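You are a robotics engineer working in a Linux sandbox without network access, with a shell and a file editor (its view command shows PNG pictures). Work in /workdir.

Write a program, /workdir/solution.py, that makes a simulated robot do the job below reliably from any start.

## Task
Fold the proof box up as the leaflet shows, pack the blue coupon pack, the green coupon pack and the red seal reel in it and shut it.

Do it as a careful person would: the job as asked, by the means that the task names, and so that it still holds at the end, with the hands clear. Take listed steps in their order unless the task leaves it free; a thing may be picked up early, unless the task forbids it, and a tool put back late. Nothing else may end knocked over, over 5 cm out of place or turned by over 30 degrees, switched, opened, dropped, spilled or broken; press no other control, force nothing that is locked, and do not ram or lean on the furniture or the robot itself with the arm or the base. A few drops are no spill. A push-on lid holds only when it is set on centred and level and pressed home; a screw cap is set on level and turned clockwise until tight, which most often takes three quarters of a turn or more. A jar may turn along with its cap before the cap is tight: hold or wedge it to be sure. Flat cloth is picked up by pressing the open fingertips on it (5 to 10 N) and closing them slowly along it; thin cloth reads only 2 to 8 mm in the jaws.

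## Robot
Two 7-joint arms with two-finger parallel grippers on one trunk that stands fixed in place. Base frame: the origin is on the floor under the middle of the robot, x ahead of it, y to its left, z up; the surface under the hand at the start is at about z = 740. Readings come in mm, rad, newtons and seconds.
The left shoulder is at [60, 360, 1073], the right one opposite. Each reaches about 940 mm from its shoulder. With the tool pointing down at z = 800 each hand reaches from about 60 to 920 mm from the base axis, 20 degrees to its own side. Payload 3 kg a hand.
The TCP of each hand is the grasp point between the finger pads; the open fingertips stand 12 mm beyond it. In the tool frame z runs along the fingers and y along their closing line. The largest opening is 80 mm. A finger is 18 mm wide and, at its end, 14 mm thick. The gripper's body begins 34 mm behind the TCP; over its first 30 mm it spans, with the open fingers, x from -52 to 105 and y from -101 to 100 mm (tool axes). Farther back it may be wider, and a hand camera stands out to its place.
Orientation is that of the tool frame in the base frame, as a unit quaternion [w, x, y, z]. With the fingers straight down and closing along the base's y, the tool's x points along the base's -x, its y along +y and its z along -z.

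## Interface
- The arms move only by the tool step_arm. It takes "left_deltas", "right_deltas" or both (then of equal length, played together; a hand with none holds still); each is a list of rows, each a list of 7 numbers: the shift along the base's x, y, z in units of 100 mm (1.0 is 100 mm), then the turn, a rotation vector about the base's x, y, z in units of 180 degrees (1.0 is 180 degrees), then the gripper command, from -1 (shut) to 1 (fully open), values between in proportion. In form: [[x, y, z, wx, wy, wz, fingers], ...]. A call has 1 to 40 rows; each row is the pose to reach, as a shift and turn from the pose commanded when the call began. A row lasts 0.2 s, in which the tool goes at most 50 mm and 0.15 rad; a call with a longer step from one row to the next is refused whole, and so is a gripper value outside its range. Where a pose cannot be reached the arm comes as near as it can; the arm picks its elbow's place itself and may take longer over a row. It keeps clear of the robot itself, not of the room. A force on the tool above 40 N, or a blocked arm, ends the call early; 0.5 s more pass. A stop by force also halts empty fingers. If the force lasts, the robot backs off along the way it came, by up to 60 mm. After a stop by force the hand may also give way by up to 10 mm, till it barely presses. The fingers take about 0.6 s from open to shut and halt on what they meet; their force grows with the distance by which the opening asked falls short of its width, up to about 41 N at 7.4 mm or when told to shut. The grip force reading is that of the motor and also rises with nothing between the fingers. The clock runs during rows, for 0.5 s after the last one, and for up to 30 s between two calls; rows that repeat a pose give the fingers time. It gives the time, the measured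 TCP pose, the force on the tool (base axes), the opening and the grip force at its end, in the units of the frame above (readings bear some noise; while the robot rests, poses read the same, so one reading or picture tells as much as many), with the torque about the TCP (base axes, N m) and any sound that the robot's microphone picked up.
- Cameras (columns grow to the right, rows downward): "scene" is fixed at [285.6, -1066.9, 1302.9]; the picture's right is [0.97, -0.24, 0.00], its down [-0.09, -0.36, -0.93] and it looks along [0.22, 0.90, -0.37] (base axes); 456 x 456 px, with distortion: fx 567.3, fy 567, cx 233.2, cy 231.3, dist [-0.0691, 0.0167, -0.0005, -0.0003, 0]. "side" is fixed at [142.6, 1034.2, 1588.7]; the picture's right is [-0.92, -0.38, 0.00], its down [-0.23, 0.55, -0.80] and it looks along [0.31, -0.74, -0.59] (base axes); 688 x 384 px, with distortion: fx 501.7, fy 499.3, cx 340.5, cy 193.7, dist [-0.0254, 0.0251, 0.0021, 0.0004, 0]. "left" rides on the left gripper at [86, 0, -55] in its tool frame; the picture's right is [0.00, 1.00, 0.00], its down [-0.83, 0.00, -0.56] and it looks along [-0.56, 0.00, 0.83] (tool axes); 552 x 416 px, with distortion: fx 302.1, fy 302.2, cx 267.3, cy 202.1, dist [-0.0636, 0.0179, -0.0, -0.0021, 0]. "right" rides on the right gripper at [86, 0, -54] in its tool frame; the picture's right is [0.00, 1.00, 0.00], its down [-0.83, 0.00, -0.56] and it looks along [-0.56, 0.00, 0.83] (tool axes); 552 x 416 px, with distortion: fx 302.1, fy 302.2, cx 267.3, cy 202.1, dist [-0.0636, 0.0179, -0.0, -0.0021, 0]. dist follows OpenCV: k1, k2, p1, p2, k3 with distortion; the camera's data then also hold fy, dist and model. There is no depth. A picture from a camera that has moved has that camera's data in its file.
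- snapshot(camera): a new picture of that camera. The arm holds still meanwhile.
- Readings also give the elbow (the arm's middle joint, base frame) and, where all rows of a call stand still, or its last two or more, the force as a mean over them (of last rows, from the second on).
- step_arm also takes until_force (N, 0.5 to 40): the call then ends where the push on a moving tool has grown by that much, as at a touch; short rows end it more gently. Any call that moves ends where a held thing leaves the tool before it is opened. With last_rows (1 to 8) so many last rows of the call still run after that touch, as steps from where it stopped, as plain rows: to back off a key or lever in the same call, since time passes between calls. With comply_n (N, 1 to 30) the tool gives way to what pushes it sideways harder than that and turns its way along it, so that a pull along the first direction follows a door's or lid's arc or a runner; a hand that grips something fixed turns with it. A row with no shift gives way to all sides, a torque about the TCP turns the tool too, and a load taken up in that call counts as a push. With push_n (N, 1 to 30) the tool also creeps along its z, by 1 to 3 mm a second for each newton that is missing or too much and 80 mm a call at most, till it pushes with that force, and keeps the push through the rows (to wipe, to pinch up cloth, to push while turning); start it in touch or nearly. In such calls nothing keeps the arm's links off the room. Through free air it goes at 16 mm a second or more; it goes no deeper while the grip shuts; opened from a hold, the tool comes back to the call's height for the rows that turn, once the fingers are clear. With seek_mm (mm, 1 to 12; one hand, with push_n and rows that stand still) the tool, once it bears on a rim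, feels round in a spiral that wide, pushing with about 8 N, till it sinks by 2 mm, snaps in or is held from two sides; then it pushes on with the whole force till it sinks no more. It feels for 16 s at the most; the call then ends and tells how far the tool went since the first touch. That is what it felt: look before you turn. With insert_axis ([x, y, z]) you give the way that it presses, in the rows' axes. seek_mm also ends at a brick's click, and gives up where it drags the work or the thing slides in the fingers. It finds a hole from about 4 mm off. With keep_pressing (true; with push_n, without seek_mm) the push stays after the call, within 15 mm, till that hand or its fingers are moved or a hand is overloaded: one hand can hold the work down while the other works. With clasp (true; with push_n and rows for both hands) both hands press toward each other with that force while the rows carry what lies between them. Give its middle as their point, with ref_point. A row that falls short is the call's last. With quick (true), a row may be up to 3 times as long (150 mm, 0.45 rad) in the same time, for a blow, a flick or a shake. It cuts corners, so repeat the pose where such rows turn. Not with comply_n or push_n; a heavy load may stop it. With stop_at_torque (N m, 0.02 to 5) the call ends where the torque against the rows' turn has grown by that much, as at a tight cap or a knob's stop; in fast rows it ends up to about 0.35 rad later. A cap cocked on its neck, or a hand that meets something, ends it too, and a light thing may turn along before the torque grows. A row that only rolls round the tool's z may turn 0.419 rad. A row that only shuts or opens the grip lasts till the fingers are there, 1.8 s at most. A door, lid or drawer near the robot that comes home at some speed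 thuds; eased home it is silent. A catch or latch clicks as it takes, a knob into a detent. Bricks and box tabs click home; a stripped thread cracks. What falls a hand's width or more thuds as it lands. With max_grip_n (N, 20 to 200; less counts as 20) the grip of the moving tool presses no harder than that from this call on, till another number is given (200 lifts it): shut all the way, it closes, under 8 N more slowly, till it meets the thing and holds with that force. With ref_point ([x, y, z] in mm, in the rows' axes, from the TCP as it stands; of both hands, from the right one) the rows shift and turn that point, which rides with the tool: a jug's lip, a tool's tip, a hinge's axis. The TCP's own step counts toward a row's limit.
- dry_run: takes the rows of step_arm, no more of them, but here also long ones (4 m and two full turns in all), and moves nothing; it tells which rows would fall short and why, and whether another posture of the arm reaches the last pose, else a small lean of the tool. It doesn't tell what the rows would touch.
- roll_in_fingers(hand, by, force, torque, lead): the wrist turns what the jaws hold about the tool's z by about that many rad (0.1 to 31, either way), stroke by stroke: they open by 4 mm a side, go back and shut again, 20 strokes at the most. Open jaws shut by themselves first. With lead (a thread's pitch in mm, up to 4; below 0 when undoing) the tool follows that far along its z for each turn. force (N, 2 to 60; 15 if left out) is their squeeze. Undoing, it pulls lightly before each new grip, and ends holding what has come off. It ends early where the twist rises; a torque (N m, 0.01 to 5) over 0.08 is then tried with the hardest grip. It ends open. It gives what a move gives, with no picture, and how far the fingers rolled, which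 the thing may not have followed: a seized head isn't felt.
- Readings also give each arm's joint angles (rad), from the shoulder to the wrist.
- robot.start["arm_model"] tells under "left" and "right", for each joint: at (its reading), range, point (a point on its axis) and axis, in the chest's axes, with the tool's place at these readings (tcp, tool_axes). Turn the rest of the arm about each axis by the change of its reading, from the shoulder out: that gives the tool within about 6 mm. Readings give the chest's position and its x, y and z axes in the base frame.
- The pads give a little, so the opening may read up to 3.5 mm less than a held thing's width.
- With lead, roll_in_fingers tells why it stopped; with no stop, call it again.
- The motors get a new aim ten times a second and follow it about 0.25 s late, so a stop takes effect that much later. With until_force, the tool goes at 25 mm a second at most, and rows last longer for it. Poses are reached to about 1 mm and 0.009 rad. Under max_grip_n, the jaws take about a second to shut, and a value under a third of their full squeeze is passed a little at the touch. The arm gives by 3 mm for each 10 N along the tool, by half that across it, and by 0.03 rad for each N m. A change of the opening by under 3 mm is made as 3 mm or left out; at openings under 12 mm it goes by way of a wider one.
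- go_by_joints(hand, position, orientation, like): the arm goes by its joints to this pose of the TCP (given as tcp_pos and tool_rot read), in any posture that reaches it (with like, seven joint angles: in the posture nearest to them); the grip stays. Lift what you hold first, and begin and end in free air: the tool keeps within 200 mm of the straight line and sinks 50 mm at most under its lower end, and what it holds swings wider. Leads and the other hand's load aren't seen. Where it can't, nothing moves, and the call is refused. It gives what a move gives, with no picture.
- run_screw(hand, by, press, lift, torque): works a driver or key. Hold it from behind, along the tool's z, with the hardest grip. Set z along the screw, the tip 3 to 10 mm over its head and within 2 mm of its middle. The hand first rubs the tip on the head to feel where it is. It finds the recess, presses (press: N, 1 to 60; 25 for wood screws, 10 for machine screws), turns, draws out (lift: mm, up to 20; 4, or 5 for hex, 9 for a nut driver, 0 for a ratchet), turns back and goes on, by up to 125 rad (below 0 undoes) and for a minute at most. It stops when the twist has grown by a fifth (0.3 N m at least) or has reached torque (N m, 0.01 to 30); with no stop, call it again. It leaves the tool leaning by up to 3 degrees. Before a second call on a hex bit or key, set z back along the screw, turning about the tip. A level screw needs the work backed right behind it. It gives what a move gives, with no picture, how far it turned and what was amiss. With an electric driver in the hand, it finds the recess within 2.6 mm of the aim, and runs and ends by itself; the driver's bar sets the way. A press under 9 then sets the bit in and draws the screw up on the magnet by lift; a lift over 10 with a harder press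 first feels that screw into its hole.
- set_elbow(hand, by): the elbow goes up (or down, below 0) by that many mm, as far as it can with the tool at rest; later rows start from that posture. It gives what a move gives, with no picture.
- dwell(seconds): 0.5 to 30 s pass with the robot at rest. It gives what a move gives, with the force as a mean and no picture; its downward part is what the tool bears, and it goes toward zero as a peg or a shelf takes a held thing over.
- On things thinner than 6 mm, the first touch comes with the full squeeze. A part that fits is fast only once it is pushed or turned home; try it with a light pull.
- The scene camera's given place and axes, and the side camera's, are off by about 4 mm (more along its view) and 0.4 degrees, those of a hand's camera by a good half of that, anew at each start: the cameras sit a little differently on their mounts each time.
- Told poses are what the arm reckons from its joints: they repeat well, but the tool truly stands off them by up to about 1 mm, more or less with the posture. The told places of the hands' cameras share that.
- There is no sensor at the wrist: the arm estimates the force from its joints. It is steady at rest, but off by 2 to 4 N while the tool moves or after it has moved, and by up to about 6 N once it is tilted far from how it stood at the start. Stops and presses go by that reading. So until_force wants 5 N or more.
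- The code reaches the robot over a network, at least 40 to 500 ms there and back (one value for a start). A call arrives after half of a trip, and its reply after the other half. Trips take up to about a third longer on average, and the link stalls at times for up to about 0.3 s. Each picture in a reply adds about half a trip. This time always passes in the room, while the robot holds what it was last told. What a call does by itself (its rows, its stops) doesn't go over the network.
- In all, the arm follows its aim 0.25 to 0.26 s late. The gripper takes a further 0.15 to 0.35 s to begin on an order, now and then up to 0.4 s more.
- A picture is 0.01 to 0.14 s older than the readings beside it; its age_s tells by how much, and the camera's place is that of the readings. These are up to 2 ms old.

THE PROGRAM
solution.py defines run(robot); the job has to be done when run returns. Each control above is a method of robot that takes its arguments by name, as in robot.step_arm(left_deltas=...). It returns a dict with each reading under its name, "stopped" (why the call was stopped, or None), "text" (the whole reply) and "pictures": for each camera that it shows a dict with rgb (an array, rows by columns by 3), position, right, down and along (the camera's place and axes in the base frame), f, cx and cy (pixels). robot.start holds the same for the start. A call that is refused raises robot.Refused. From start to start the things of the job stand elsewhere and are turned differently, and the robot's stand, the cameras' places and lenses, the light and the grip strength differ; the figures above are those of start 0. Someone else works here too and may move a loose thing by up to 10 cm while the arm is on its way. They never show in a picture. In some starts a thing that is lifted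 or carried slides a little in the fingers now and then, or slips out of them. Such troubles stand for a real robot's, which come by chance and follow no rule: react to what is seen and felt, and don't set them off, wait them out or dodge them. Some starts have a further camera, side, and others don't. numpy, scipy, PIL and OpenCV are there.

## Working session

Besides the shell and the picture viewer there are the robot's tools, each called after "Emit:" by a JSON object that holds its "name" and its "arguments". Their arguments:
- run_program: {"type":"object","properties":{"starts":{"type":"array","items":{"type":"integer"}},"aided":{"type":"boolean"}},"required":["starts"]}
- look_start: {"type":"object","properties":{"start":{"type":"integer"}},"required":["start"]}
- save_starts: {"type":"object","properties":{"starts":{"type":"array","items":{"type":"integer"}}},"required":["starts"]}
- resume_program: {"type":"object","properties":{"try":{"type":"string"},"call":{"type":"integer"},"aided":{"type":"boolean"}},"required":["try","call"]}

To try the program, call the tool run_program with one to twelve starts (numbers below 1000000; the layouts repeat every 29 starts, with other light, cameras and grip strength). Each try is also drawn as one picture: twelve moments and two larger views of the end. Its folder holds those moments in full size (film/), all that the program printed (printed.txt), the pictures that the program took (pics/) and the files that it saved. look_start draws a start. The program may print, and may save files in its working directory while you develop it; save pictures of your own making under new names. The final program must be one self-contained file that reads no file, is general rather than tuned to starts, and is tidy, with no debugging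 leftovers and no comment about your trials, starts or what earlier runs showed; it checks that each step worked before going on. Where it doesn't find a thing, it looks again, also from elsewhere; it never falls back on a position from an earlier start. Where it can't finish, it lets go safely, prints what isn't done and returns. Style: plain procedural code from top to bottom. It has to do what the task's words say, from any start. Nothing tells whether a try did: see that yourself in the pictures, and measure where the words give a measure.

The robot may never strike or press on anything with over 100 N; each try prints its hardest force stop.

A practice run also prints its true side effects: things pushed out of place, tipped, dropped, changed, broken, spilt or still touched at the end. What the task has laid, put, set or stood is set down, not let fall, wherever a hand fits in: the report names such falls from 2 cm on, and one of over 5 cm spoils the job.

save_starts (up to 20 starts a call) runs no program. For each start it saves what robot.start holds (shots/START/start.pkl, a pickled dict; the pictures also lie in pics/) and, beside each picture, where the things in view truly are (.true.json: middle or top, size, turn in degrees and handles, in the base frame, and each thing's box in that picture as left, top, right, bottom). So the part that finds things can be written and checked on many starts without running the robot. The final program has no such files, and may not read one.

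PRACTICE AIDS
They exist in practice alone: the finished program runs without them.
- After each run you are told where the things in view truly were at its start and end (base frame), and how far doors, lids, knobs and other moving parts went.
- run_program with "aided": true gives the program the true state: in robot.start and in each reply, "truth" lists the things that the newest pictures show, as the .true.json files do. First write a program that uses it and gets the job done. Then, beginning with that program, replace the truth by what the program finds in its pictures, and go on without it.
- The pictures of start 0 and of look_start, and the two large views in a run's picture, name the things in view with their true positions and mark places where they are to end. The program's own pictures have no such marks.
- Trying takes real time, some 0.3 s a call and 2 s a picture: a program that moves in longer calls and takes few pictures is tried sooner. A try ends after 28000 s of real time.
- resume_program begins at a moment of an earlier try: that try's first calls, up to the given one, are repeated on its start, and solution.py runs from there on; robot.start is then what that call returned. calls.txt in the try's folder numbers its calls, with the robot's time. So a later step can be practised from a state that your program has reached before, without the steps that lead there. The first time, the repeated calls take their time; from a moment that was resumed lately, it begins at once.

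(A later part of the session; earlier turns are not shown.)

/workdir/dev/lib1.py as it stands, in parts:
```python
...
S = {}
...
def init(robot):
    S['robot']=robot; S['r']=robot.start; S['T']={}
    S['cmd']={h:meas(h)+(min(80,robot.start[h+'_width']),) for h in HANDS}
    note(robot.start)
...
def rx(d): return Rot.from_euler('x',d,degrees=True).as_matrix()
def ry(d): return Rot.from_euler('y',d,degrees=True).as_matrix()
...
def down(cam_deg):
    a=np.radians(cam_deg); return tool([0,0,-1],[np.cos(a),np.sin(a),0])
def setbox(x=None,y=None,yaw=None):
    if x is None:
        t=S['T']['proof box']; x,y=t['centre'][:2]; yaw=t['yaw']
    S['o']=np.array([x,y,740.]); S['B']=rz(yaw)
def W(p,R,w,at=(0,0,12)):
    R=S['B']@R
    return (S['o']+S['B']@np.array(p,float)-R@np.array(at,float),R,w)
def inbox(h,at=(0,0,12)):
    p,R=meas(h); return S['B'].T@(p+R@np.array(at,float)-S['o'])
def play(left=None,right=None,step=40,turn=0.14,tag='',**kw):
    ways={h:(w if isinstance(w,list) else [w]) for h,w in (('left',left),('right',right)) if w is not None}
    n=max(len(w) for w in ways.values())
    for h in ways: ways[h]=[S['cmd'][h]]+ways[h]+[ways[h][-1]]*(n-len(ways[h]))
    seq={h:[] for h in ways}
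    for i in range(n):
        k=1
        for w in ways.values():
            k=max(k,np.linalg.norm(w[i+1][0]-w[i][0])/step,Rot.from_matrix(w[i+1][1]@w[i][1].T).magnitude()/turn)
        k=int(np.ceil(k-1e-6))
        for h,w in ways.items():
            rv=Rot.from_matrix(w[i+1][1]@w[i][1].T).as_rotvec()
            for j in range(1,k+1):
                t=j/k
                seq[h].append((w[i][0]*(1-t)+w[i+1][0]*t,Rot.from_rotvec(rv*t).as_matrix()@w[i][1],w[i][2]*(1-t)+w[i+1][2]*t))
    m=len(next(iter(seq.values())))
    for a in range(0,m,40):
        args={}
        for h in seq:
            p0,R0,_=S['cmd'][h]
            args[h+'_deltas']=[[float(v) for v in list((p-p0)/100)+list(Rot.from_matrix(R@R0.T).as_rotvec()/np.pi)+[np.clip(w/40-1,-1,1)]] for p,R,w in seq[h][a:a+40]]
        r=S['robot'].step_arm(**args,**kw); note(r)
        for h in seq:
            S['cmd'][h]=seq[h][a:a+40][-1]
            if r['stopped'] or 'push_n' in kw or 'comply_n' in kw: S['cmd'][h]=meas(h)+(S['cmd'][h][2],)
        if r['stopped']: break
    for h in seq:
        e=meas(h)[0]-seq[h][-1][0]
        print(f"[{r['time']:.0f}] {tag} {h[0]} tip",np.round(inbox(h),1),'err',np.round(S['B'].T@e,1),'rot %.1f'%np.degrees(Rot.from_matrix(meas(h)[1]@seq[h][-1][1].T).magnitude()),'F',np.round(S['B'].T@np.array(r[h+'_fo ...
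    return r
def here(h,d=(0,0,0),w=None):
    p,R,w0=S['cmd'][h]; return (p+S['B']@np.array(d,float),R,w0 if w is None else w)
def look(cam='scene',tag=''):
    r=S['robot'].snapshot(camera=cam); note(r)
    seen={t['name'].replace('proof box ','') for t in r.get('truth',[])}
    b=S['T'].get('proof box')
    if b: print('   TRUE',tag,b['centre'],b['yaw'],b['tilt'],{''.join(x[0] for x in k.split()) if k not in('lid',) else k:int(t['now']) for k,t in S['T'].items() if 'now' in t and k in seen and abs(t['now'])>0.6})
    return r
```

Emit:
{"name": "run_program", "arguments": {"starts": [22], "aided": true}}

```text
start 22: the program ran to its end; ended at 23 s after 20 calls; force stops 0; side effects: proof box is still touched; picture: runs/008_start22/film.png
truly, at the start (base frame, mm): proof box middle [510.0, -61.0, 741.0], turned 1.0 degrees; blue coupon pack middle [430.0, 335.0, 750.0], turned 130.0 degrees; proof box inside top [510.0, -59.0, 743.0], turned 1.0 degrees; green coupon pack middle [722.0, 280.0, 750.0], turned 160.0 degrees; red seal reel middle [462.0, -420.0, 751.0], turned 150.0 degrees; leaflet middle [796.0, -174.0, 873.0], turned -97.0 degrees; proof box right front ear middle [627.0, -172.0, 741.0], turned to -0.0 degrees (shut 90.0, open 0.0); proof box inner wall middle [512.0, -226.0, 741.0], turned to 0.0 degrees (shut 90.0, open 0.0); proof box wall top middle [512.0, -199.0, 741.0], turned to -0.0 degrees (shut 90.0, open 0.0); proof box front wall middle [511.0, -172.0, 741.0], turned to -0.0 degrees (shut 90.0, open 0.0); proof box lid flap middle [506.0, 256.0, 741.0], turned to 0.0 degrees (shut 90.0, open 0.0); proof box lid middle [507.0, 155.0, 741.0], turned to 0.0 degrees (shut 90.0, open 0.0); proof box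 right side middle [626.0, -60.0, 741.0], turned to 0.0 degrees (shut 90.0, open 0.0); proof box left lid wing middle [402.0, 157.0, 741.0], turned to 0.0 degrees (shut 90.0, open 0.0); proof box left front ear middle [396.0, -175.0, 741.0], turned to -0.0 degrees (shut 90.0, open 0.0); proof box right lid wing middle [613.0, 160.0, 741.0], turned to 0.0 degrees (shut 90.0, open 0.0)
truly, at the end (base frame, mm): proof box middle [511.0, -63.0, 741.0], turned 0.0 degrees; blue coupon pack middle [430.0, 335.0, 750.0], turned 130.0 degrees; proof box inside top [511.0, -62.0, 743.0], turned 0.0 degrees; green coupon pack middle [722.0, 280.0, 750.0], turned 160.0 degrees; red seal reel middle [462.0, -420.0, 751.0], turned 150.0 degrees; proof box right side middle [627.0, -62.0, 742.0], turned to -0.0 degrees (shut 90.0, open 0.0); proof box left side middle [395.0, -64.0, 741.0], turned to 0.1 degrees (shut 90.0, open 0.0); proof box left back ear middle [395.0, 46.0, 742.0], turned to 0.1 degrees (shut 90.0, open 0.0); proof box right back ear middle [626.0, 48.0, 742.0], turned to 0.0 degrees (shut 90.0, open 0.0); proof box back wall middle [510.0, 48.0, 741.0], turned to 0.1 degrees (shut 90.0, open 0.0); proof box right front ear middle [628.0, -175.0, 742.0], turned to -0.0 degrees (shut 90.0, open 0.0); proof box left front ear middle [397.0, -177.0, 742.0], turned to 0.0 degrees (shut 90.0, open 0.0); proof box front wall middle [512.0, -174.0, 742.0], turned to 0.0 degrees (shut 90.0, open 0.0); proof box wall top middle [512.0, -201.0, 742.0], turned to -0.0 degrees (shut 90.0, open 0.0); proof box inner wall middle [513.0, -228.0, 742.0], turned to -0.0 degrees (shut 90.0, open 0.0); proof box left lid wing middle [404.0, 155.0, 742.0], turned to 0.0 degrees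 (shut 90.0, open 0.0)
truly, parts that move: proof box right front ear turns from 90 (shut) to 0 (open) degrees: -0 at the start, -0 to -0 on the way, -0 at the end; proof box inner wall turns from 90 (shut) to 0 (open) degrees: 0 at the start, 0 to 0 on the way, -0 at the end; proof box wall top turns from 90 (shut) to 0 (open) degrees: -0 at the start, -0 to -0 on the way, -0 at the end; proof box front wall turns from 90 (shut) to 0 (open) degrees: -0 at the start, -0 to -0 on the way, 0 at the end; proof box lid flap turns from 90 (shut) to 0 (open) degrees: 0 at the start, 0 to 0 on the way, 0 at the end; proof box lid turns from 90 (shut) to 0 (open) degrees: 0 at the start, 0 to 0 on the way, 0 at the end; proof box right side turns from 90 (shut) to 0 (open) degrees: 0 at the start, 0 to 1.4 on the way, -0 at the end; proof box left lid wing turns from 90 (shut) to 0 (open) degrees: 0 at the start, 0 to 0 on the way, 0 at the end
[3]  l tip [-59.8  19.6 100.4] err [ 0.2 -0.5  0.4] rot 0.3 F [ 1.  -1.1 -1.9] w 80.0 
[3]  r tip [109.9   0.2 100.1] err [-0.   0.2  0.1] rot 0.3 F [-0.5  0.7  0.9] w 80.0 
[4]  l tip [-59.8  19.3  15. ] err [ 0.2 -0.8  0. ] rot 0.2 F [-0.5 -2.4 -0.5] w 80.0 
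[6] touch l tip [-59.8  20.2   5.3] err [ 0.2  0.2 10.3] rot 0.1 F [ 2.2 -1.1 -1.3] w 80.0 stopped in row 1 (left hand): the force on the tool changed by as much as was asked; the c
[7]  l tip [-58.7  19.    4.9] err [ 1.2 -1.2 -0.4] rot 0.1 F [-3.6  4.6 19.6] w 80.0 
chest axes: [[1.0, 0.0, 0.0004], [0.0, 1.0, -0.0001], [-0.0004, 0.0001, 1.0]]
[8]  r tip [105.9  10.3  18. ] err [-0.2  0.3  0.2] rot 0.3 F [ 0.6  0.3 -0.6] w 80.0 
[-4.1, 4.4, 20.3]
[10] touch r tip [106.   10.5   4.3] err [-0.1  0.5  6.5] rot 0.2 F [0.6 0.6 0.6] w 80.0 stopped in row 1 (right hand): the force on the tool changed by as much as was asked; the 
[10]  r tip [106.1   9.9   4.5] err [ 0.  -0.1 -0.1] rot 0.3 F [ 0.   0.2 -1.3] w 80.0 
[12]  r tip [100.8   9.7   4.5] err [ 0.7 -0.3 -0.1] rot 0.2 F [2.2 0.8 0.1] w 80.0 
[-3.0, 3.9, 19.4]
[13]  r tip [100.6   9.7   5.3] err [ 2.5 -0.3  0.7] rot 0.2 F [ 6.9  1.7 -1.2] w 80.0 
[-3.2, 3.6, 19.5]
[14]  r tip [100.3   9.5   5.6] err [ 3.1 -0.5  1. ] rot 0.5 F [ 9.   1.2 -1.8] w 80.0 
[-3.5, 3.8, 19.7]
   TRUE  [511.0, -63.0, 741.0] 1.0 0 {'rs': 1}
[16]  r tip [93.5 10.1 19.7] err [-0.4  0.1 -0.3] rot 0.3 F [-1.1  1.2 -1.4] w 80.0 
   TRUE  [511.0, -63.0, 741.0] 0.0 0 {}
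[18]  r tip [83.   9.7 36.1] err [-0.4 -0.3 -0.3] rot 0.3 F [-0.1 -0.2 -0.4] w 80.0 
   TRUE  [511.0, -63.0, 741.0] 0.0 0 {}
[19]  r tip [97.8  9.5 36. ] err [-0.5 -0.5 -0.4] rot 0.4 F [-0.7  0.6 -0.1] w 80.0 
   TRUE  [511.0, -63.0, 741.0] 0.0 0 {}
   TRUE  [511.0, -63.0, 741.0] 0.0 0 {}
   TRUE  [511.0, -63.0, 741.0] 0.0 0 {}
```

```bash
cd /workdir; cat > dev/e1.py <<'EOF'
def run(robot):
    init(robot); setbox(510,-61,0.75)
    RL=ry(-25)@down(180)
    RR=down(180)
    play(left=W([-60,20,100],RL,80),right=W([150,0,100],RR,80))
    play(left=W([-60,20,15],RL,80))
    play(left=W([-60,20,-5],RL,80),until_force=8,tag='touch')
    r=play(left=[here('left')]*3,push_n=25,keep_pressing=True)
    Y=10
    for name,RR,w,at,pre in (('side',ry(-1)@down(180),40,(9,0,12),4),('pad',ry(2.5)@down(-90),80,(0,-40,12),4),('back',down(-90),0,(0,14,12),4)):
        play(right=W([148,Y,20],RR,w,at))
        play(right=W([148,Y,8],RR,w,at))
        play(right=W([148,Y,-5],RR,w,at),until_force=6,tag='touch')
        z=inbox('right',at)[2]+0.1; print(name,z)
        play(right=W([148,Y,z],RR,w,at))
        play(right=W([130,Y,z],RR,w,at),until_force=7,tag='edge')
        x=inbox('right',at)[0]; print(inbox('right',at))
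        def arc(a,r=48-pre): return W([x-48+r*np.cos(np.radians(a)),Y,z+r*np.sin(np.radians(a))],RR,w,at)
        play(right=[arc(a) for a in (0,0,0)]); look('right')
        play(right=[arc(a) for a in (0,1,2,3,4,5,5)]); look('right')
        play(right=[arc(a) for a in (6,8,10,13,16,20,20)]); look('right')
        if S['T']['right side']['now']>10: break
        play(right=here('right',[25,0,10]))
    play(right=[arc(a) for a in (25,30,35,40,45)]); look('right')
    play(right=here('right',[15,0,0])); look('right'); robot.dwell(seconds=3); look('right'); look('scene')
EOF
cat dev/lib1.py dev/e1.py > solution.py
```

```text
(no output)
```

Emit:
{"name": "run_program", "arguments": {"starts": [22], "aided": true}}

```text
start 22: the program ran to its end; ended at 24 s after 22 calls; force stops 0; side effects: proof box is still touched; picture: runs/009_start22/film.png
truly, at the start (base frame, mm): proof box middle [510.0, -61.0, 741.0], turned 1.0 degrees; blue coupon pack middle [430.0, 335.0, 750.0], turned 130.0 degrees; proof box inside top [510.0, -59.0, 743.0], turned 1.0 degrees; green coupon pack middle [722.0, 280.0, 750.0], turned 160.0 degrees; red seal reel middle [462.0, -420.0, 751.0], turned 150.0 degrees; leaflet middle [796.0, -174.0, 873.0], turned -97.0 degrees; proof box right front ear middle [627.0, -172.0, 741.0], turned to -0.0 degrees (shut 90.0, open 0.0); proof box inner wall middle [512.0, -226.0, 741.0], turned to 0.0 degrees (shut 90.0, open 0.0); proof box wall top middle [512.0, -199.0, 741.0], turned to -0.0 degrees (shut 90.0, open 0.0); proof box front wall middle [511.0, -172.0, 741.0], turned to -0.0 degrees (shut 90.0, open 0.0); proof box lid flap middle [506.0, 256.0, 741.0], turned to 0.0 degrees (shut 90.0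, open 0.0); proof box lid middle [507.0, 155.0, 741.0], turned to 0.0 degrees (shut 90.0, open 0.0); proof box right side middle [626.0, -60.0, 741.0], turned to 0.0 degrees (shut 90.0, open 0.0); proof box left lid wing middle [402.0, 157.0, 741.0], turned to 0.0 degrees (shut 90.0, open 0.0); proof box left front ear middle [396.0, -175.0, 741.0], turned to -0.0 degrees (shut 90.0, open 0.0); proof box right lid wing middle [613.0, 160.0, 741.0], turned to 0.0 degrees (shut 90.0, open 0.0)
truly, at the end (base frame, mm): proof box middle [514.0, -63.0, 741.0], turned 1.0 degrees; blue coupon pack middle [430.0, 335.0, 750.0], turned 130.0 degrees; proof box inside top [514.0, -61.0, 743.0], turned 1.0 degrees; green coupon pack middle [722.0, 280.0, 750.0], turned 160.0 degrees; red seal reel middle [462.0, -420.0, 751.0], turned 150.0 degrees; proof box right side middle [630.0, -62.0, 743.0], turned to 4.6 degrees (shut 90.0, open 0.0); proof box left side middle [399.0, -64.0, 742.0], turned to 0.1 degrees (shut 90.0, open 0.0); proof box left back ear middle [398.0, 46.0, 742.0], turned to 0.1 degrees (shut 90.0, open 0.0); proof box right back ear middle [629.0, 48.0, 743.0], turned to 0.1 degrees (shut 90.0, open 0.0); proof box back wall middle [513.0, 48.0, 741.0], turned to 0.1 degrees (shut 90.0, open 0.0); proof box right front ear middle [631.0, -174.0, 743.0], turned to -0.0 degrees (shut 90.0, open 0.0); proof box left front ear middle [400.0, -177.0, 742.0], turned to -0.0 degrees (shut 90.0, open 0.0); proof box front wall middle [515.0, -174.0, 742.0], turned to 0.0 degrees (shut 90.0, open 0.0); proof box wall top middle [516.0, -201.0, 742.0], turned to 0.0 degrees (shut 90.0, open 0.0); leaflet middle [796.0, -174.0, 873.0], turned -97.0 degrees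; proof box inner wall middle [516.0, -228.0, 742.0], turned to -0.0 degrees (shut 90.0, open 0.0)
truly, parts that move: proof box right front ear turns from 90 (shut) to 0 (open) degrees: -0 at the start, -0 to -0 on the way, -0 at the end; proof box inner wall turns from 90 (shut) to 0 (open) degrees: 0 at the start, 0 to 0 on the way, -0 at the end; proof box wall top turns from 90 (shut) to 0 (open) degrees: -0 at the start, -0 to -0 on the way, 0 at the end; proof box front wall turns from 90 (shut) to 0 (open) degrees: -0 at the start, -0 to -0 on the way, 0 at the end; proof box lid flap turns from 90 (shut) to 0 (open) degrees: 0 at the start, 0 to 0 on the way, 0 at the end; proof box lid turns from 90 (shut) to 0 (open) degrees: 0 at the start, 0 to 0 on the way, 0 at the end; proof box right side turns from 90 (shut) to 0 (open) degrees: 0 at the start, 0 to 16.6 on the way, 4.6 at the end; proof box left lid wing turns from 90 (shut) to 0 (open) degrees: 0 at the start, 0 to 0 on the way, 0 at the end
[3]  l tip [-60.5  19.4  99.9] err [-0.5 -0.5 -0.1] rot 0.2 F [ 1.7 -0.5 -2.4] w 80.0 
[3]  r tip [150.1  -0.3  99.7] err [ 0.1 -0.3 -0.3] rot 0.1 F [ 0.6  1.1 -0.6] w 80.0 
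[4]  l tip [-60.1  19.7  15.2] err [-0.1 -0.2  0.2] rot 0.3 F [ 1.7 -0.1 -1.8] w 80.0 
[5] touch l tip [-61.   19.9   7. ] err [-1. -0. 12.] rot 0.3 F [ 1.4 -0.3 -1.1] w 80.0 stopped in row 1 (left hand): the force on the tool changed by as much as was asked; the c
[6]  l tip [-57.9  17.9   6.6] err [ 3.1 -2.  -0.4] rot 0.1 F [-6.6  2.1 22.7] w 80.0 
[8]  r tip [157.2   9.8  20.6] err [ 0.2 -0.2  0.4] rot 0.1 F [ 0.8  0.8 -1.6] w 39.4 
[9]  r tip [157.   10.    8.1] err [-0.   0.  -0.1] rot 0.1 F [-1.8  1.7 -0.6] w 39.4 
[10] touch r tip [156.8  10.1   0.6] err [-0.2  0.1  5.4] rot 0.1 F [0.4 0.4 2.1] w 39.4 stopped in row 1 (right hand): the force on the tool changed by as much as was asked; the 
side 0.5399648045754247
[11]  r tip [156.8   9.4   0.7] err [-0.3 -0.5  0. ] rot 0.1 F [-0.4  1.7  0.8] w 39.4 
[12] edge r tip [152.9   9.8   1.1] err [13.9 -0.2  0.4] rot 0.1 F [ 1.5  0.1 -0.5] w 39.4 stopped in row 1 (right hand): the force on the tool changed by as much as was asked; the 
[143.85865601   9.78693628   0.94009487]
[13]  r tip [152.7   9.7   1.6] err [ 3.8 -0.3  0.9] rot 0.4 F [10.8  0.7 -1.3] w 39.4 
   TRUE  [514.0, -63.0, 741.0] 1.0 0 {'rs': 1}
[15]  r tip [152.3   9.3   4.5] err [ 3.6 -0.7 -0. ] rot 0.5 F [10.5  1.7 -2.6] w 39.4 
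   TRUE  [514.0, -63.0, 741.0] 1.0 0 {'rs': 4}
[18]  r tip [150.2   8.8  16. ] err [ 3.9 -1.2  0.3] rot 0.5 F [10.5 -0.  -1.4] w 39.4 
   TRUE  [514.0, -63.0, 741.0] 1.0 0 {'rs': 16}
[19]  r tip [135.9  10.1  30.9] err [-0.1  0.1 -0.9] rot 0.1 F [ 0.   0.8 -1.7] w 39.4 
   TRUE  [514.0, -63.0, 741.0] 1.0 0 {'rs': 4}
[20]  r tip [151.1   9.9  31.1] err [ 0.2 -0.1 -0.7] rot 0.2 F [-1.2 -0.1 -1. ] w 39.4 
   TRUE  [514.0, -63.0, 741.0] 1.0 0 {'rs': 4}
   TRUE  [514.0, -63.0, 741.0] 1.0 0 {'rs': 4}
   TRUE  [514.0, -63.0, 741.0] 1.0 0 {'rs': 4}
```

```bash
cd /workdir; cat > dev/e1.py <<'EOF'
def run(robot):
    init(robot); setbox(510,-61,0.75)
    RL=down(180)
    RR=ry(1)@down(180)
    play(left=W([75,10,100],RL,80),right=W([-150,0,100],RR,80))
    play(left=W([75,10,15],RL,80))
    play(left=W([75,10,-5],RL,80),until_force=8,tag='touch')
    r=play(left=[here('left')]*3,push_n=25,keep_pressing=True)
    Y=0; w=20; at=(-9,0,12); pre=4
    play(right=W([-148,Y,8],RR,w,at))
    play(right=W([-148,Y,-5],RR,w,at),until_force=6,tag='touch')
    z=inbox('right',at)[2]-0.2
    play(right=W([-148,Y,z],RR,w,at))
    play(right=W([-130,Y,z],RR,w,at),until_force=7,tag='edge')
    x=inbox('right',at)[0]; print(inbox('right',at))
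    def arc(a,r=48-pre): return W([x+48-r*np.cos(np.radians(a)),Y,z+r*np.sin(np.radians(a))],RR,w,at)
    play(right=[arc(a) for a in (0,0,3,8,15,22,30,38,45)]); look('right')
    play(right=here('right',[-15,0,5])); look('right','rel')
    RR=ry(-15)@down(180)
    def P(a,r=36):
        a=np.radians(a); return W([-(91.5+r*np.cos(a)+1.5*np.sin(a)),Y,1.5+r*np.sin(a)-1.5*np.cos(a)],RR,w,at)
    play(right=W([-160,Y,30],RR,w,at))
    play(right=W([-160,Y,8],RR,w,at))
    a0=S['T']['left side']['now']
    def E(a,drop=10):
        a=np.radians(a); return W([-(91.5+48*np.cos(a)+1.5*np.sin(a))+drop*0.27,Y,max(6,1.5+48*np.sin(a)-1.5*np.cos(a)-drop)],RR,w,at)
    def Q(a): return E(a) if a<=75 else P(a)
    for top in (60,90,90,105,120,135):
        a0=S['T']['left side']['now']
        play(right=[Q(a) for a in list(np.arange(a0-3,top,8))+[top]]); look('right','held')
        play(right=[Q(a) for a in np.arange(top,top-50,-10)]+[Q(top-50)]); look('right','rel')
    play(right=here('right',[-20,0,10]))
    robot.dwell(seconds=5); look('right');robot.dwell(seconds=20); look('right'); look('scene')
EOF
cat dev/lib1.py dev/e1.py > solution.py
```

```text
(no output)
```

Emit:
{"name": "run_program", "arguments": {"starts": [22], "aided": true}}

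```text
start 22: the program ran to its end; ended at 79 s after 44 calls; force stops 2, the hardest at 40 N; side effects: proof box is still touched; picture: runs/010_start22/film.png
truly, at the start (base frame, mm): proof box middle [510.0, -61.0, 741.0], turned 1.0 degrees; blue coupon pack middle [430.0, 335.0, 750.0], turned 130.0 degrees; proof box inside top [510.0, -59.0, 743.0], turned 1.0 degrees; green coupon pack middle [722.0, 280.0, 750.0], turned 160.0 degrees; red seal reel middle [462.0, -420.0, 751.0], turned 150.0 degrees; leaflet middle [796.0, -174.0, 873.0], turned -97.0 degrees; proof box right front ear middle [627.0, -172.0, 741.0], turned to -0.0 degrees (shut 90.0, open 0.0); proof box inner wall middle [512.0, -226.0, 741.0], turned to 0.0 degrees (shut 90.0, open 0.0); proof box wall top middle [512.0, -199.0, 741.0], turned to -0.0 degrees (shut 90.0, open 0.0); proof box front wall middle [511.0, -172.0, 741.0], turned to -0.0 degrees (shut 90.0, open 0.0); proof box lid flap middle [506.0, 256.0, 741.0], turned to 0.0 degrees (shut 90.0, open 0.0); proof box lid middle [507.0, 155.0, 741.0], turned to 0.0 degrees (shut 90.0, open 0.0); proof box right side middle [626.0, -60.0, 741.0], turned to 0.0 degrees (shut 90.0, open 0.0); proof box left lid wing middle [402.0, 157.0, 741.0], turned to 0.0 degrees (shut 90.0, open 0.0); proof box left front ear middle [396.0, -175.0, 741.0], turned to -0.0 degrees (shut 90.0, open 0.0); proof box right lid wing middle [613.0, 160.0, 741.0], turned to 0.0 degrees (shut 90.0, open 0.0)
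truly, at the end (base frame, mm): proof box middle [515.0, -64.0, 741.0], turned 1.0 degrees; blue coupon pack middle [430.0, 335.0, 750.0], turned 130.0 degrees; proof box inside top [515.0, -62.0, 743.0], turned 1.0 degrees; green coupon pack middle [722.0, 280.0, 750.0], turned 160.0 degrees; red seal reel middle [462.0, -420.0, 751.0], turned 150.0 degrees; proof box right side middle [631.0, -62.0, 742.0], turned to 0.1 degrees (shut 90.0, open 0.0); proof box left side middle [400.0, -65.0, 742.0], turned to 0.0 degrees (shut 90.0, open 0.0); proof box right back ear middle [629.0, 48.0, 742.0], turned to 0.1 degrees (shut 90.0, open 0.0); proof box back wall middle [514.0, 47.0, 741.0], turned to 0.0 degrees (shut 90.0, open 0.0); proof box left back ear middle [398.0, 45.0, 742.0], turned to 0.0 degrees (shut 90.0, open 0.0); proof box right front ear middle [633.0, -175.0, 742.0], turned to -0.0 degrees (shut 90.0, open 0.0); proof box left front ear middle [401.0, -178.0, 742.0], turned to 0.0 degrees (shut 90.0, open 0.0); proof box front wall middle [517.0, -175.0, 742.0], turned to 0.0 degrees (shut 90.0, open 0.0); proof box wall top middle [517.0, -202.0, 742.0], turned to -0.0 degrees (shut 90.0, open 0.0); proof box inner wall middle [518.0, -229.0, 742.0], turned to -0.0 degrees (shut 90.0, open 0.0); proof box right lid wing middle [618.0, 157.0, 742.0], turned to 0.0 degrees (shut 90.0, open 0.0)
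truly, parts that move: proof box right front ear turns from 90 (shut) to 0 (open) degrees: -0 at the start, -0 to -0 on the way, -0 at the end; proof box inner wall turns from 90 (shut) to 0 (open) degrees: 0 at the start, 0 to 0 on the way, -0 at the end; proof box wall top turns from 90 (shut) to 0 (open) degrees: -0 at the start, -0 to -0 on the way, -0 at the end; proof box front wall turns from 90 (shut) to 0 (open) degrees: -0 at the start, -0 to -0 on the way, 0 at the end; proof box lid flap turns from 90 (shut) to 0 (open) degrees: 0 at the start, 0 to 0 on the way, 0 at the end; proof box lid turns from 90 (shut) to 0 (open) degrees: 0 at the start, 0 to 0 on the way, 0 at the end; proof box right side turns from 90 (shut) to 0 (open) degrees: 0 at the start, 0 to 0.1 on the way, 0.1 at the end; proof box left lid wing turns from 90 (shut) to 0 (open) degrees: 0 at the start, 0 to 0 on the way, 0 at the end
far: 2, the hardest at 40 N
   TRUE held [514.0, -64.0, 741.0] 1.0 0 {}
[22]  r tip [-1.45e+02  1.00e-01  4.10e+00] err [0.  0.  0.4] rot 0.2 F [-0.8  1.2 -1.6] w 19.5  stops so far: 2, the hardest at 40 N
   TRUE rel [514.0, -64.0, 741.0] 1.0 0 {}
[26]  r tip [-101.7   -0.3   34.9] err [-0.  -0.3 -0.3] rot 0.1 F [-2.1  0.8 -0.8] w 19.5  stops so far: 2, the hardest at 40 N
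   TRUE held [514.0, -64.0, 741.0] 1.0 0 {}
[28]  r tip [-135.3   -0.4   18.9] err [-0.1 -0.4  0. ] rot 0.2 F [-0.3 -1.  -2. ] w 19.5  stops so far: 2, the hardest at 40 N
   TRUE rel [514.0, -64.0, 741.0] 1.0 0 {}
[31]  r tip [-101.6   -0.    35.3] err [ 0.1 -0.   0.1] rot 0.2 F [-1.5  1.2 -1.3] w 19.5  stops so far: 2, the hardest at 40 N
   TRUE held [514.0, -64.0, 741.0] 1.0 0 {}
[33]  r tip [-135.5    0.2   19.2] err [-0.3  0.2  0.3] rot 0.2 F [ 0.4 -1.7 -1.2] w 19.5  stops so far: 2, the hardest at 40 N
   TRUE rel [514.0, -64.0, 741.0] 1.0 0 {}
[37]  r tip [-92.4  -0.5  33.9] err [-0.1 -0.5 -0.4] rot 0.2 F [ 0.8  0.7 -1.4] w 19.5  stops so far: 2, the hardest at 40 N
   TRUE held [515.0, -64.0, 741.0] 1.0 0 {}
[39]  r tip [-126.3    0.    28. ] err [-0.1 -0.   0.4] rot 0.2 F [-0.6  2.4 -1.4] w 19.5  stops so far: 2, the hardest at 40 N
   TRUE rel [515.0, -64.0, 741.0] 1.0 0 {}
[43]  r tip [-91.5   0.6  34.2] err [-8.   0.6  3.1] rot 0.1 F [-1.4 -0.6 -1. ] w 19.5  right hand out of reach, approached as far as the arm can: row 16 (row 16: the arm would meet the other arm; short by 7.0 mm and 0.0 rad) stops so far: 2, the hardest at 40 N
   TRUE held [515.0, -64.0, 741.0] 1.0 0 {}
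[45]  r tip [-1.231e+02  1.000e-01  3.660e+01] err [-7.8  0.1  2.8] rot 0.2 F [-0.8  1.  -1.5] w 19.5  stops so far: 2, the hardest at 40 N
   TRUE rel [515.0, -64.0, 741.0] 1.0 0 {}
[49]  r tip [-91.7  -0.4  34. ] err [-15.9  -0.4   8.3] rot 0.2 F [-0.1  1.1 -1.9] w 19.5  right hand out of reach, approached as far as the arm can: row 18 (row 18: the arm would meet the other arm; short by 3.0 mm and 0.0 rad) stops so far: 2, the hardest at 40 N
   TRUE held [515.0, -64.0, 741.0] 1.0 0 {}
[51]  r tip [-120.3    0.    43. ] err [-15.5   0.    8.1] rot 0.2 F [-0.4  1.3 -2.5] w 19.5  stops so far: 2, the hardest at 40 N
   TRUE rel [515.0, -64.0, 741.0] 1.0 0 {}
[52]  r tip [-141.1   -0.6   53.3] err [-16.3  -0.6   8.4] rot 0.2 F [-0.4  0.7 -2.9] w 19.5  stops so far: 2, the hardest at 40 N
   TRUE  [515.0, -64.0, 741.0] 1.0 0 {}
   TRUE  [515.0, -64.0, 741.0] 1.0 0 {}
   TRUE  [515.0, -64.0, 741.0] 1.0 0 {}
```

```bash
cd /workdir; head -c 2200 $(ls -d runs/* | tail -1)/printed.txt
```

```text
[3]  l tip [74.3  9.4 99.5] err [-0.7 -0.7 -0.5] rot 0.2 F [ 1.4 -0.1 -0.9] w 80.0 
[3]  r tip [-150.1   -0.2  100.1] err [-0.1 -0.2  0.1] rot 0.1 F [0.1 0.9 0.7] w 80.0 
[4]  l tip [74.8  9.8 14.9] err [-0.2 -0.2 -0.1] rot 0.2 F [ 0.7 -0.2 -1.3] w 80.0 
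[6] touch l tip [75.1 10.4  2.9] err [0.1 0.4 7.9] rot 0.1 F [ 2.2 -0.5 -1.1] w 80.0 stopped in row 1 (left hand): the force on the tool changed by as much as was asked; the c
[7]  l tip [76.8  8.9  2.9] err [ 1.6 -1.5  0. ] rot 0.5 F [-4.8  6.6 22.9] w 80.0 
[8]  r tip [-157.7   -0.6    8.3] err [-0.7 -0.5  0.1] rot 0.2 F [ 0.5  0.1 -1.1] w 19.5 
[9] touch r tip [-158.     0.     0.6] err [-1.   0.1  5.4] rot 0.2 F [ 1.3  0.2 -0.5] w 19.5 stopped in row 1 (right hand): the force on the tool changed by as much as was asked; the 
[10]  r tip [-156.6   -0.6    0.6] err [ 0.4 -0.6  0.2] rot 0.2 F [-0.7  1.4  1.3] w 19.5 
[12] edge r tip [-150.7   -0.2    0.4] err [-11.7  -0.1   0. ] rot 0.2 F [-0.2  1.7  0.2] w 19.5 stopped in row 1 (right hand): the force on the tool passed its limit at 40 N (the reading stops so far: 1, the hardest at 40 N
[-1.41732187e+02 -1.26701087e-01  2.39847382e-01]
[14]  r tip [-138.7   -0.4   25.7] err [-4.9 -0.4 -5.8] rot 0.2 F [ 0.6  1.4 -2. ] w 19.5  right hand out of reach, approached as far as the arm can: row 9 (row 9: the arm would meet the other arm; short by 8.0 mm and 0.0 rad) stops so far: 1, the hardest at 40 N
   TRUE  [513.0, -63.0, 741.0] 1.0 0 {}
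[15]  r tip [-1.534e+02 -1.000e-01  3.060e+01] err [-4.6 -0.1 -5.9] rot 0.1 F [ 2.6  0.4 -1.3] w 19.5  stops so far: 1, the hardest at 40 N
   TRUE rel [513.0, -63.0, 741.0] 1.0 0 {}
[17]  r tip [-172.8   -0.6   21.7] err [-4.  -0.6 -6. ] rot 0.4 F [-1.4  2.5 -1.6] w 19.5  stops so far: 1, the hardest at 40 N
[18]  r tip [-1.734e+02  1.000e-01  2.600e+00] err [-4.7  0.1 -3.1] rot 0.2 F [-1.1  0.9 -0.9] w 19.5 stopped in row 1 (right hand): the force on the tool passed its limit at 40 N (the reading stops so far: 2, the hardest at 40 N
[20]  r tip [-123.3   -0.4   30.2] err [-0.5 -0.4  0.2] rot 0.2 F [-0.3  0.6 -2.8] w 19.5  stops so far: 2, the hardest at 40 N
   TRUE held [514.0, -64.0, 741.0] 1.0 0 {}
[22]  r tip [-1.45e+02  1.0
```

```bash
cd /workdir; cat runs/010_start22/calls.txt | head -12; python3 dev/mont.py last 3 1 0 3 -1
```

```text
1 2.9 s step_arm
2 4.3 s step_arm
3 5.7 s step_arm
4 6.9 s step_arm
5 8.1 s step_arm
6 9.4 s step_arm
7 10.2 s step_arm
8 12.0 s step_arm
9 14.4 s step_arm
10 14.5 s snapshot
11 15.4 s step_arm
12 15.5 s snapshot
runs/010_start22 (456, 1656, 3) 17
```

View /workdir/runs/010_start22/film.png

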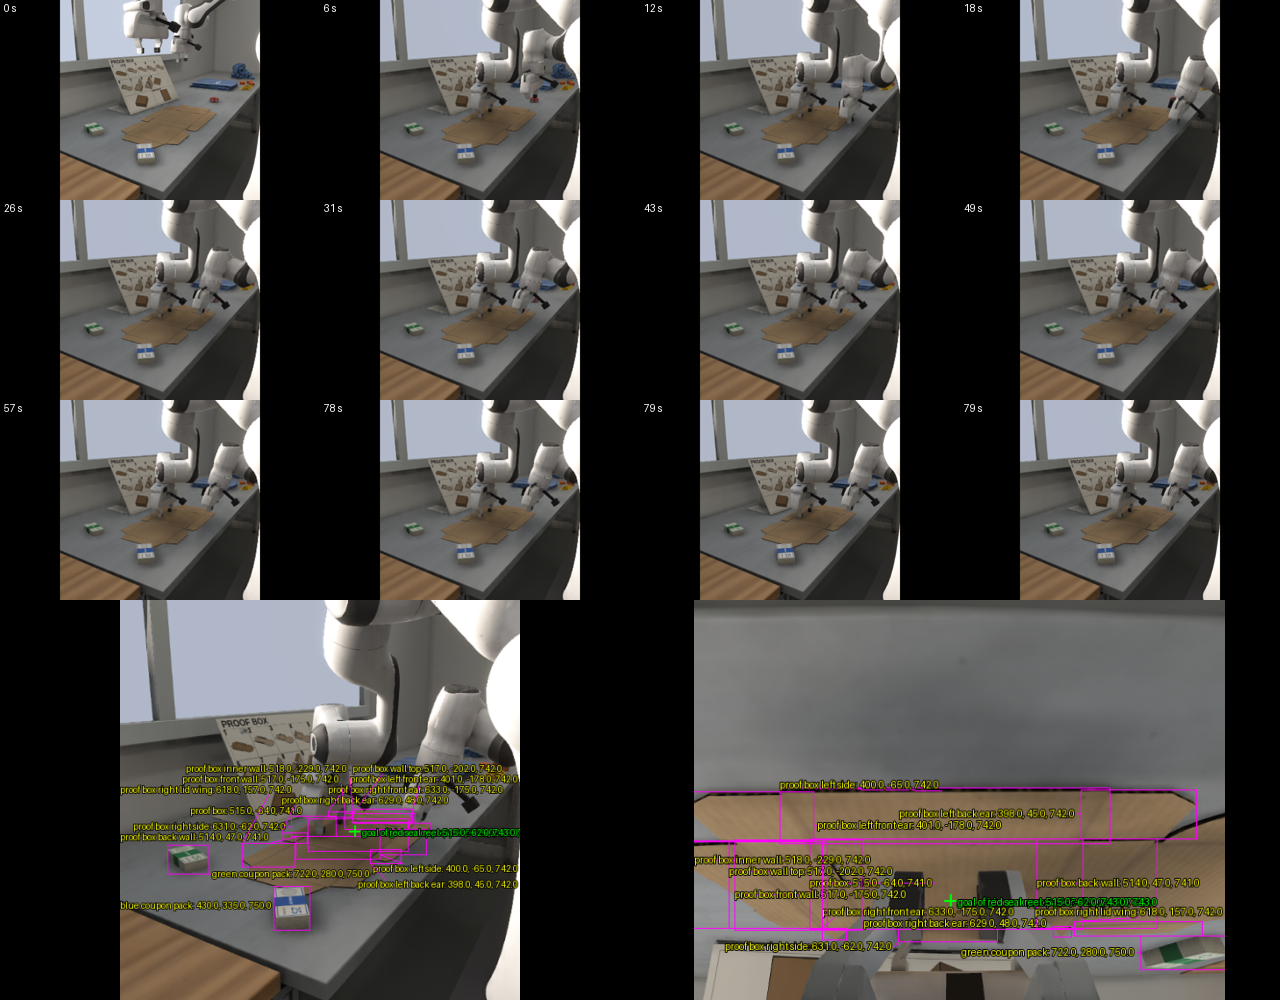

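```bash
cd /workdir; python3 - <<'EOF'
s=open('dev/lib1.py').read()
s=s.replace("S = {}\n","S = {}\nnp.set_printoptions(suppress=True,precision=1)\n",1)
s=s.replace("if r['stopped'] or 'push_n' in kw or 'comply_n' in kw:","if r['stopped'] or 'push_n' in kw or 'comply_n' in kw or 'out of reach' in r['text']:")
s=s.replace("(r['stopped'] or '')[:90].replace('the force on the tool changed by as much as was asked; the commanded pose now','touch'),","('TOUCH' if 'as much as was asked' in r['stopped'] else r['stopped']) if r['stopped'] else '',")
s=s.replace("'left joints','right joints'","'left joints','right joints','stops so far'")
open('dev/lib1.py','w').write(s)
EOF
cat > dev/e1.py <<'EOF'
def run(robot):
    init(robot); setbox(510,-61,0.75)
    RL=rx(-40)@down(-90)
    RR=ry(1)@down(180)
    play(left=W([40,100,150],down(-150),80),right=W([-150,0,100],RR,20))
    play(left=W([40,30,100],RL,80))
    play(left=W([40,30,15],RL,80))
    play(left=W([40,30,-5],RL,80),until_force=8,tag='touch')
    r=play(left=[here('left')]*3,push_n=25,keep_pressing=True,insert_axis=[0,0,-1])
    Y=10; w=20; at=(-9,0,12); pre=4
    play(right=W([-145,Y,8],RR,w,at))
    play(right=W([-145,Y,-5],RR,w,at),until_force=6,tag='touch')
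    z=inbox('right',at)[2]+0.4
    play(right=W([-145,Y,z],RR,w,at))
    play(right=W([-130,Y,z],RR,w,at),until_force=7,tag='edge')
    x=inbox('right',at)[0]; print(inbox('right',at))
    def arc(a,r=48-pre): return W([x+48-r*np.cos(np.radians(a)),Y,z+r*np.sin(np.radians(a))],RR,w,at)
    play(right=[arc(a) for a in (0,0,3,8,15,22,30,38,45)]); look('right')
    play(right=here('right',[-15,0,5])); look('right','rel')
    RR=ry(-15)@down(180)
    def P(a,r=36):
        a=np.radians(a); return W([-(91.5+r*np.cos(a)+1.5*np.sin(a)),Y,1.5+r*np.sin(a)-1.5*np.cos(a)],RR,w,at)
    play(right=W([-160,Y,30],RR,w,at))
    play(right=W([-160,Y,8],RR,w,at))
    a0=S['T']['left side']['now']
    if a0<8: return
    def E(a,drop=10):
        a=np.radians(a); return W([-(91.5+48*np.cos(a)+1.5*np.sin(a))+drop*0.27,Y,max(6,1.5+48*np.sin(a)-1.5*np.cos(a)-drop)],RR,w,at)
    def Q(a): return E(a) if a<=75 else P(a)
    for top in (60,90,90,105,120,135):
        a0=S['T']['left side']['now']
        play(right=[Q(a) for a in list(np.arange(a0-3,top,8))+[top]]); look('right','held')
        play(right=[Q(a) for a in np.arange(top,top-50,-10)]+[Q(top-50)]); look('right','rel')
    play(right=here('right',[-20,0,10]))
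    robot.dwell(seconds=5); look('right');robot.dwell(seconds=20); look('right'); look('scene')
EOF
cat dev/lib1.py dev/e1.py > solution.py
```

```text
(no output)
```

Emit:
{"name": "run_program", "arguments": {"starts": [22], "aided": true}}

```text
start 22: the program ran to its end; ended at 20 s after 15 calls; force stops 0; side effects: proof box is still touched; proof box right side is still touched; picture: runs/011_start22/film.png
truly, at the start (base frame, mm): proof box middle [510.0, -61.0, 741.0], turned 1.0 degrees; blue coupon pack middle [430.0, 335.0, 750.0], turned 130.0 degrees; proof box inside top [510.0, -59.0, 743.0], turned 1.0 degrees; green coupon pack middle [722.0, 280.0, 750.0], turned 160.0 degrees; red seal reel middle [462.0, -420.0, 751.0], turned 150.0 degrees; leaflet middle [796.0, -174.0, 873.0], turned -97.0 degrees; proof box right front ear middle [627.0, -172.0, 741.0], turned to -0.0 degrees (shut 90.0, open 0.0); proof box inner wall middle [512.0, -226.0, 741.0], turned to 0.0 degrees (shut 90.0, open 0.0); proof box wall top middle [512.0, -199.0, 741.0], turned to -0.0 degrees (shut 90.0, open 0.0); proof box front wall middle [511.0, -172.0, 741.0], turned to -0.0 degrees (shut 90.0, open 0.0); proof box lid flap middle [506.0, 256.0, 741.0], turned to 0.0 degrees (shut 90.0, open 0.0); proof box lid middle [507.0, 155.0, 741.0], turned to 0.0 degrees (shut 90.0, open 0.0); proof box right side middle [626.0, -60.0, 741.0], turned to 0.0 degrees (shut 90.0, open 0.0); proof box left lid wing middle [402.0, 157.0, 741.0], turned to 0.0 degrees (shut 90.0, open 0.0); proof box left front ear middle [396.0, -175.0, 741.0], turned to -0.0 degrees (shut 90.0, open 0.0); proof box right lid wing middle [613.0, 160.0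, 741.0], turned to 0.0 degrees (shut 90.0, open 0.0)
truly, at the end (base frame, mm): proof box middle [512.0, -61.0, 741.0], turned 1.0 degrees; blue coupon pack middle [430.0, 335.0, 750.0], turned 130.0 degrees; proof box inside top [512.0, -60.0, 743.0], turned 1.0 degrees; green coupon pack middle [722.0, 280.0, 750.0], turned 160.0 degrees; red seal reel middle [462.0, -420.0, 751.0], turned 150.0 degrees; proof box left side middle [397.0, -63.0, 741.0], turned to 0.0 degrees (shut 90.0, open 0.0); proof box back wall middle [511.0, 50.0, 741.0], turned to 0.1 degrees (shut 90.0, open 0.0); proof box right side middle [628.0, -60.0, 741.0], turned to 0.1 degrees (shut 90.0, open 0.0); proof box right back ear middle [626.0, 51.0, 742.0], turned to 0.1 degrees (shut 90.0, open 0.0); proof box left back ear middle [395.0, 47.0, 742.0], turned to 0.1 degrees (shut 90.0, open 0.0); proof box left front ear middle [399.0, -175.0, 742.0], turned to -0.0 degrees (shut 90.0, open 0.0); proof box front wall middle [514.0, -172.0, 742.0], turned to -0.0 degrees (shut 90.0, open 0.0); proof box right front ear middle [630.0, -172.0, 742.0], turned to -0.0 degrees (shut 90.0, open 0.0); proof box wall top middle [515.0, -199.0, 742.0], turned to -0.0 degrees (shut 90.0, open 0.0); proof box lid middle [509.0, 155.0, 742.0], turned to -0.1 degrees (shut 90.0, open 0.0); proof box right lid wing middle [615.0, 160.0, 742.0], turned to 0.0 degrees (shut 90.0, open 0.0)
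truly, parts that move: proof box right front ear turns from 90 (shut) to 0 (open) degrees: -0 at the start, -0 to -0 on the way, -0 at the end; proof box inner wall turns from 90 (shut) to 0 (open) degrees: 0 at the start, 0 to 0 on the way, 0 at the end; proof box wall top turns from 90 (shut) to 0 (open) degrees: -0 at the start, -0 to -0 on the way, -0 at the end; proof box front wall turns from 90 (shut) to 0 (open) degrees: -0 at the start, -0 to -0 on the way, -0 at the end; proof box lid flap turns from 90 (shut) to 0 (open) degrees: 0 at the start, 0 to 0 on the way, 0 at the end; proof box lid turns from 90 (shut) to 0 (open) degrees: 0 at the start, -0.1 to 0 on the way, -0.1 at the end; proof box right side turns from 90 (shut) to 0 (open) degrees: 0 at the start, 0 to 0.1 on the way, 0.1 at the end; proof box left lid wing turns from 90 (shut) to 0 (open) degrees: 0 at the start, 0 to 0 on the way, 0 at the end
[3]  l tip [ 39.9 100.9 150.8] err [-0.1  0.9  0.8] rot 0.2 F [ 0.9 -1.1 -2.4] w 80.0 
[3]  r tip [-150.3   -0.1  100.3] err [-0.2 -0.   0.3] rot 0.3 F [ 1.4  1.1 -0.4] w 19.9 
[6]  l tip [ 39.1  30.2 100.6] err [-0.9  0.2  0.6] rot 0.1 F [ 3.2  0.2 -0.4] w 80.0 
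[8]  l tip [39.5 29.5 15.3] err [-0.5 -0.5  0.3] rot 0.1 F [-0.2  1.8 -1.7] w 80.0 
[9] touch l tip [39.4 29.7  8.8] err [-0.6 -0.3 13.8] rot 0.1 F [ 1.6 -0.   1.7] w 80.0 TOUCH
[10]  l tip [39.9 29.6  8.4] err [ 0.5 -0.1 -0.4] rot 0.1 F [-3.9  2.  25.2] w 80.0 
[11]  r tip [-154.8    9.5    8.3] err [-0.7 -0.5  0.1] rot 0.4 F [ 0.3  1.2 -0.4] w 19.9 
[13] touch r tip [-154.7   10.5    0.6] err [-0.7  0.5  5.4] rot 0.3 F [-0.3 -0.1 -1.5] w 19.9 TOUCH
[13]  r tip [-153.9    9.2    0.8] err [ 0.1 -0.8 -0.2] rot 0.3 F [-1.1  0.2 -1.4] w 19.9 
[15] edge r tip [-147.3    9.5    0.8] err [-8.3 -0.5 -0.2] rot 0.3 F [ 0.1  0.5 -0.3] w 19.9 TOUCH
[-138.3    9.5    0.6]
[17]  r tip [-130.6    9.9   32.5] err [-0.2 -0.1  0.4] rot 0.3 F [-2.4  0.6 -0.3] w 19.9 
   TRUE  [512.0, -61.0, 741.0] 1.0 0 {}
[18]  r tip [-145.     9.7   37. ] err [ 0.3 -0.3 -0.1] rot 0.4 F [-0.  -0.4 -1.7] w 19.9 
   TRUE rel [512.0, -61.0, 741.0] 1.0 0 {}
[19]  r tip [-168.3    9.7   28.1] err [ 0.4 -0.5  0.4] rot 0.7 F [-0.1  1.9 -2.7] w 19.9 
[20]  r tip [-168.6    9.7    5.6] err [ 0.1 -0.4 -0.1] rot 0.4 F [-1.1  0.8 -1.8] w 19.9
```

```bash
cd /workdir; head -c 1800 $(ls -d runs/* | tail -1)/printed.txt
```

```text
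[3]  l tip [ 39.9 100.9 150.8] err [-0.1  0.9  0.8] rot 0.2 F [ 0.9 -1.1 -2.4] w 80.0 
[3]  r tip [-150.3   -0.1  100.3] err [-0.2 -0.   0.3] rot 0.3 F [ 1.4  1.1 -0.4] w 19.9 
[6]  l tip [ 39.1  30.2 100.6] err [-0.9  0.2  0.6] rot 0.1 F [ 3.2  0.2 -0.4] w 80.0 
[8]  l tip [39.5 29.5 15.3] err [-0.5 -0.5  0.3] rot 0.1 F [-0.2  1.8 -1.7] w 80.0 
[9] touch l tip [39.4 29.7  8.8] err [-0.6 -0.3 13.8] rot 0.1 F [ 1.6 -0.   1.7] w 80.0 TOUCH
[10]  l tip [39.9 29.6  8.4] err [ 0.5 -0.1 -0.4] rot 0.1 F [-3.9  2.  25.2] w 80.0 
[11]  r tip [-154.8    9.5    8.3] err [-0.7 -0.5  0.1] rot 0.4 F [ 0.3  1.2 -0.4] w 19.9 
[13] touch r tip [-154.7   10.5    0.6] err [-0.7  0.5  5.4] rot 0.3 F [-0.3 -0.1 -1.5] w 19.9 TOUCH
[13]  r tip [-153.9    9.2    0.8] err [ 0.1 -0.8 -0.2] rot 0.3 F [-1.1  0.2 -1.4] w 19.9 
[15] edge r tip [-147.3    9.5    0.8] err [-8.3 -0.5 -0.2] rot 0.3 F [ 0.1  0.5 -0.3] w 19.9 TOUCH
[-138.3    9.5    0.6]
[17]  r tip [-130.6    9.9   32.5] err [-0.2 -0.1  0.4] rot 0.3 F [-2.4  0.6 -0.3] w 19.9 
   TRUE  [512.0, -61.0, 741.0] 1.0 0 {}
[18]  r tip [-145.     9.7   37. ] err [ 0.3 -0.3 -0.1] rot 0.4 F [-0.  -0.4 -1.7] w 19.9 
   TRUE rel [512.0, -61.0, 741.0] 1.0 0 {}
[19]  r tip [-168.3    9.7   28.1] err [ 0.4 -0.5  0.4] rot 0.7 F [-0.1  1.9 -2.7] w 19.9 
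[20]  r tip [-168.6    9.7    5.6] err [ 0.1 -0.4 -0.1] rot 0.4 F [-1.1  0.8 -1.8] w 19.9 
```

```bash
cd /workdir; python3 - <<'EOF'
s=open('dev/lib1.py').read()
s=s.replace("    for h in seq:\n        e=meas","    for h in (seq if (tag or S.get('v',1) or 'out of reach' in r['text'] or (r['stopped'] and 'as much' not in r['stopped'])) else []):\n        e=meas")
open('dev/lib1.py','w').write(s)
EOF
cat > dev/e1.py <<'EOF'
def run(robot):
    init(robot); setbox(510,-61,0.75); S['v']=0
    RL=rx(-40)@down(-90)
    RR=ry(1)@down(180)
    play(left=W([40,100,150],down(-150),80),right=W([-150,0,100],RR,20))
    play(left=W([40,30,100],RL,80))
    play(left=W([40,30,15],RL,80))
    play(left=W([40,30,-5],RL,80),until_force=8)
    r=play(left=[here('left')]*3,push_n=25,keep_pressing=True,insert_axis=[0,0,-1])
    Y=10; w=20; at=(-9,0,12)
    play(right=W([-145,Y,8],RR,w,at))
    play(right=W([-145,Y,-5],RR,w,at),until_force=6)
    z=inbox('right',at)[2]+0.3
    play(right=W([-145,Y,z],RR,w,at))
    play(right=W([-130,Y,z],RR,w,at),until_force=7,tag='edge')
    x=inbox('right',at)[0]
    for pre,npre,angs in ((4,5,(1,2,3,4,5,6,8,10)),(4,2,(1,2,3,4,5,6,8,10)),(4,5,(3,8,10)),(6,5,(3,8,10)),(2.5,5,(1,2,3,4,5,6,8,10))):
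        def arc(a,r=48-pre): return W([x+48-r*np.cos(np.radians(a)),Y,z+r*np.sin(np.radians(a))],RR,w,at)
        print(pre,npre,angs)
        if npre==5: play(right=[arc(0)]*npre,tag='pre')
        play(right=[arc(0)]*2+[arc(a) for a in angs],tag='up'); look('right')
        play(right=here('right',[-12,0,0])); look('right','rel')
        play(right=W([-145,Y,z+2],RR,w,at))
        play(right=W([-145,Y,z],RR,w,at))
EOF
cat dev/lib1.py dev/e1.py > solution.py
```

```text
(no output)
```

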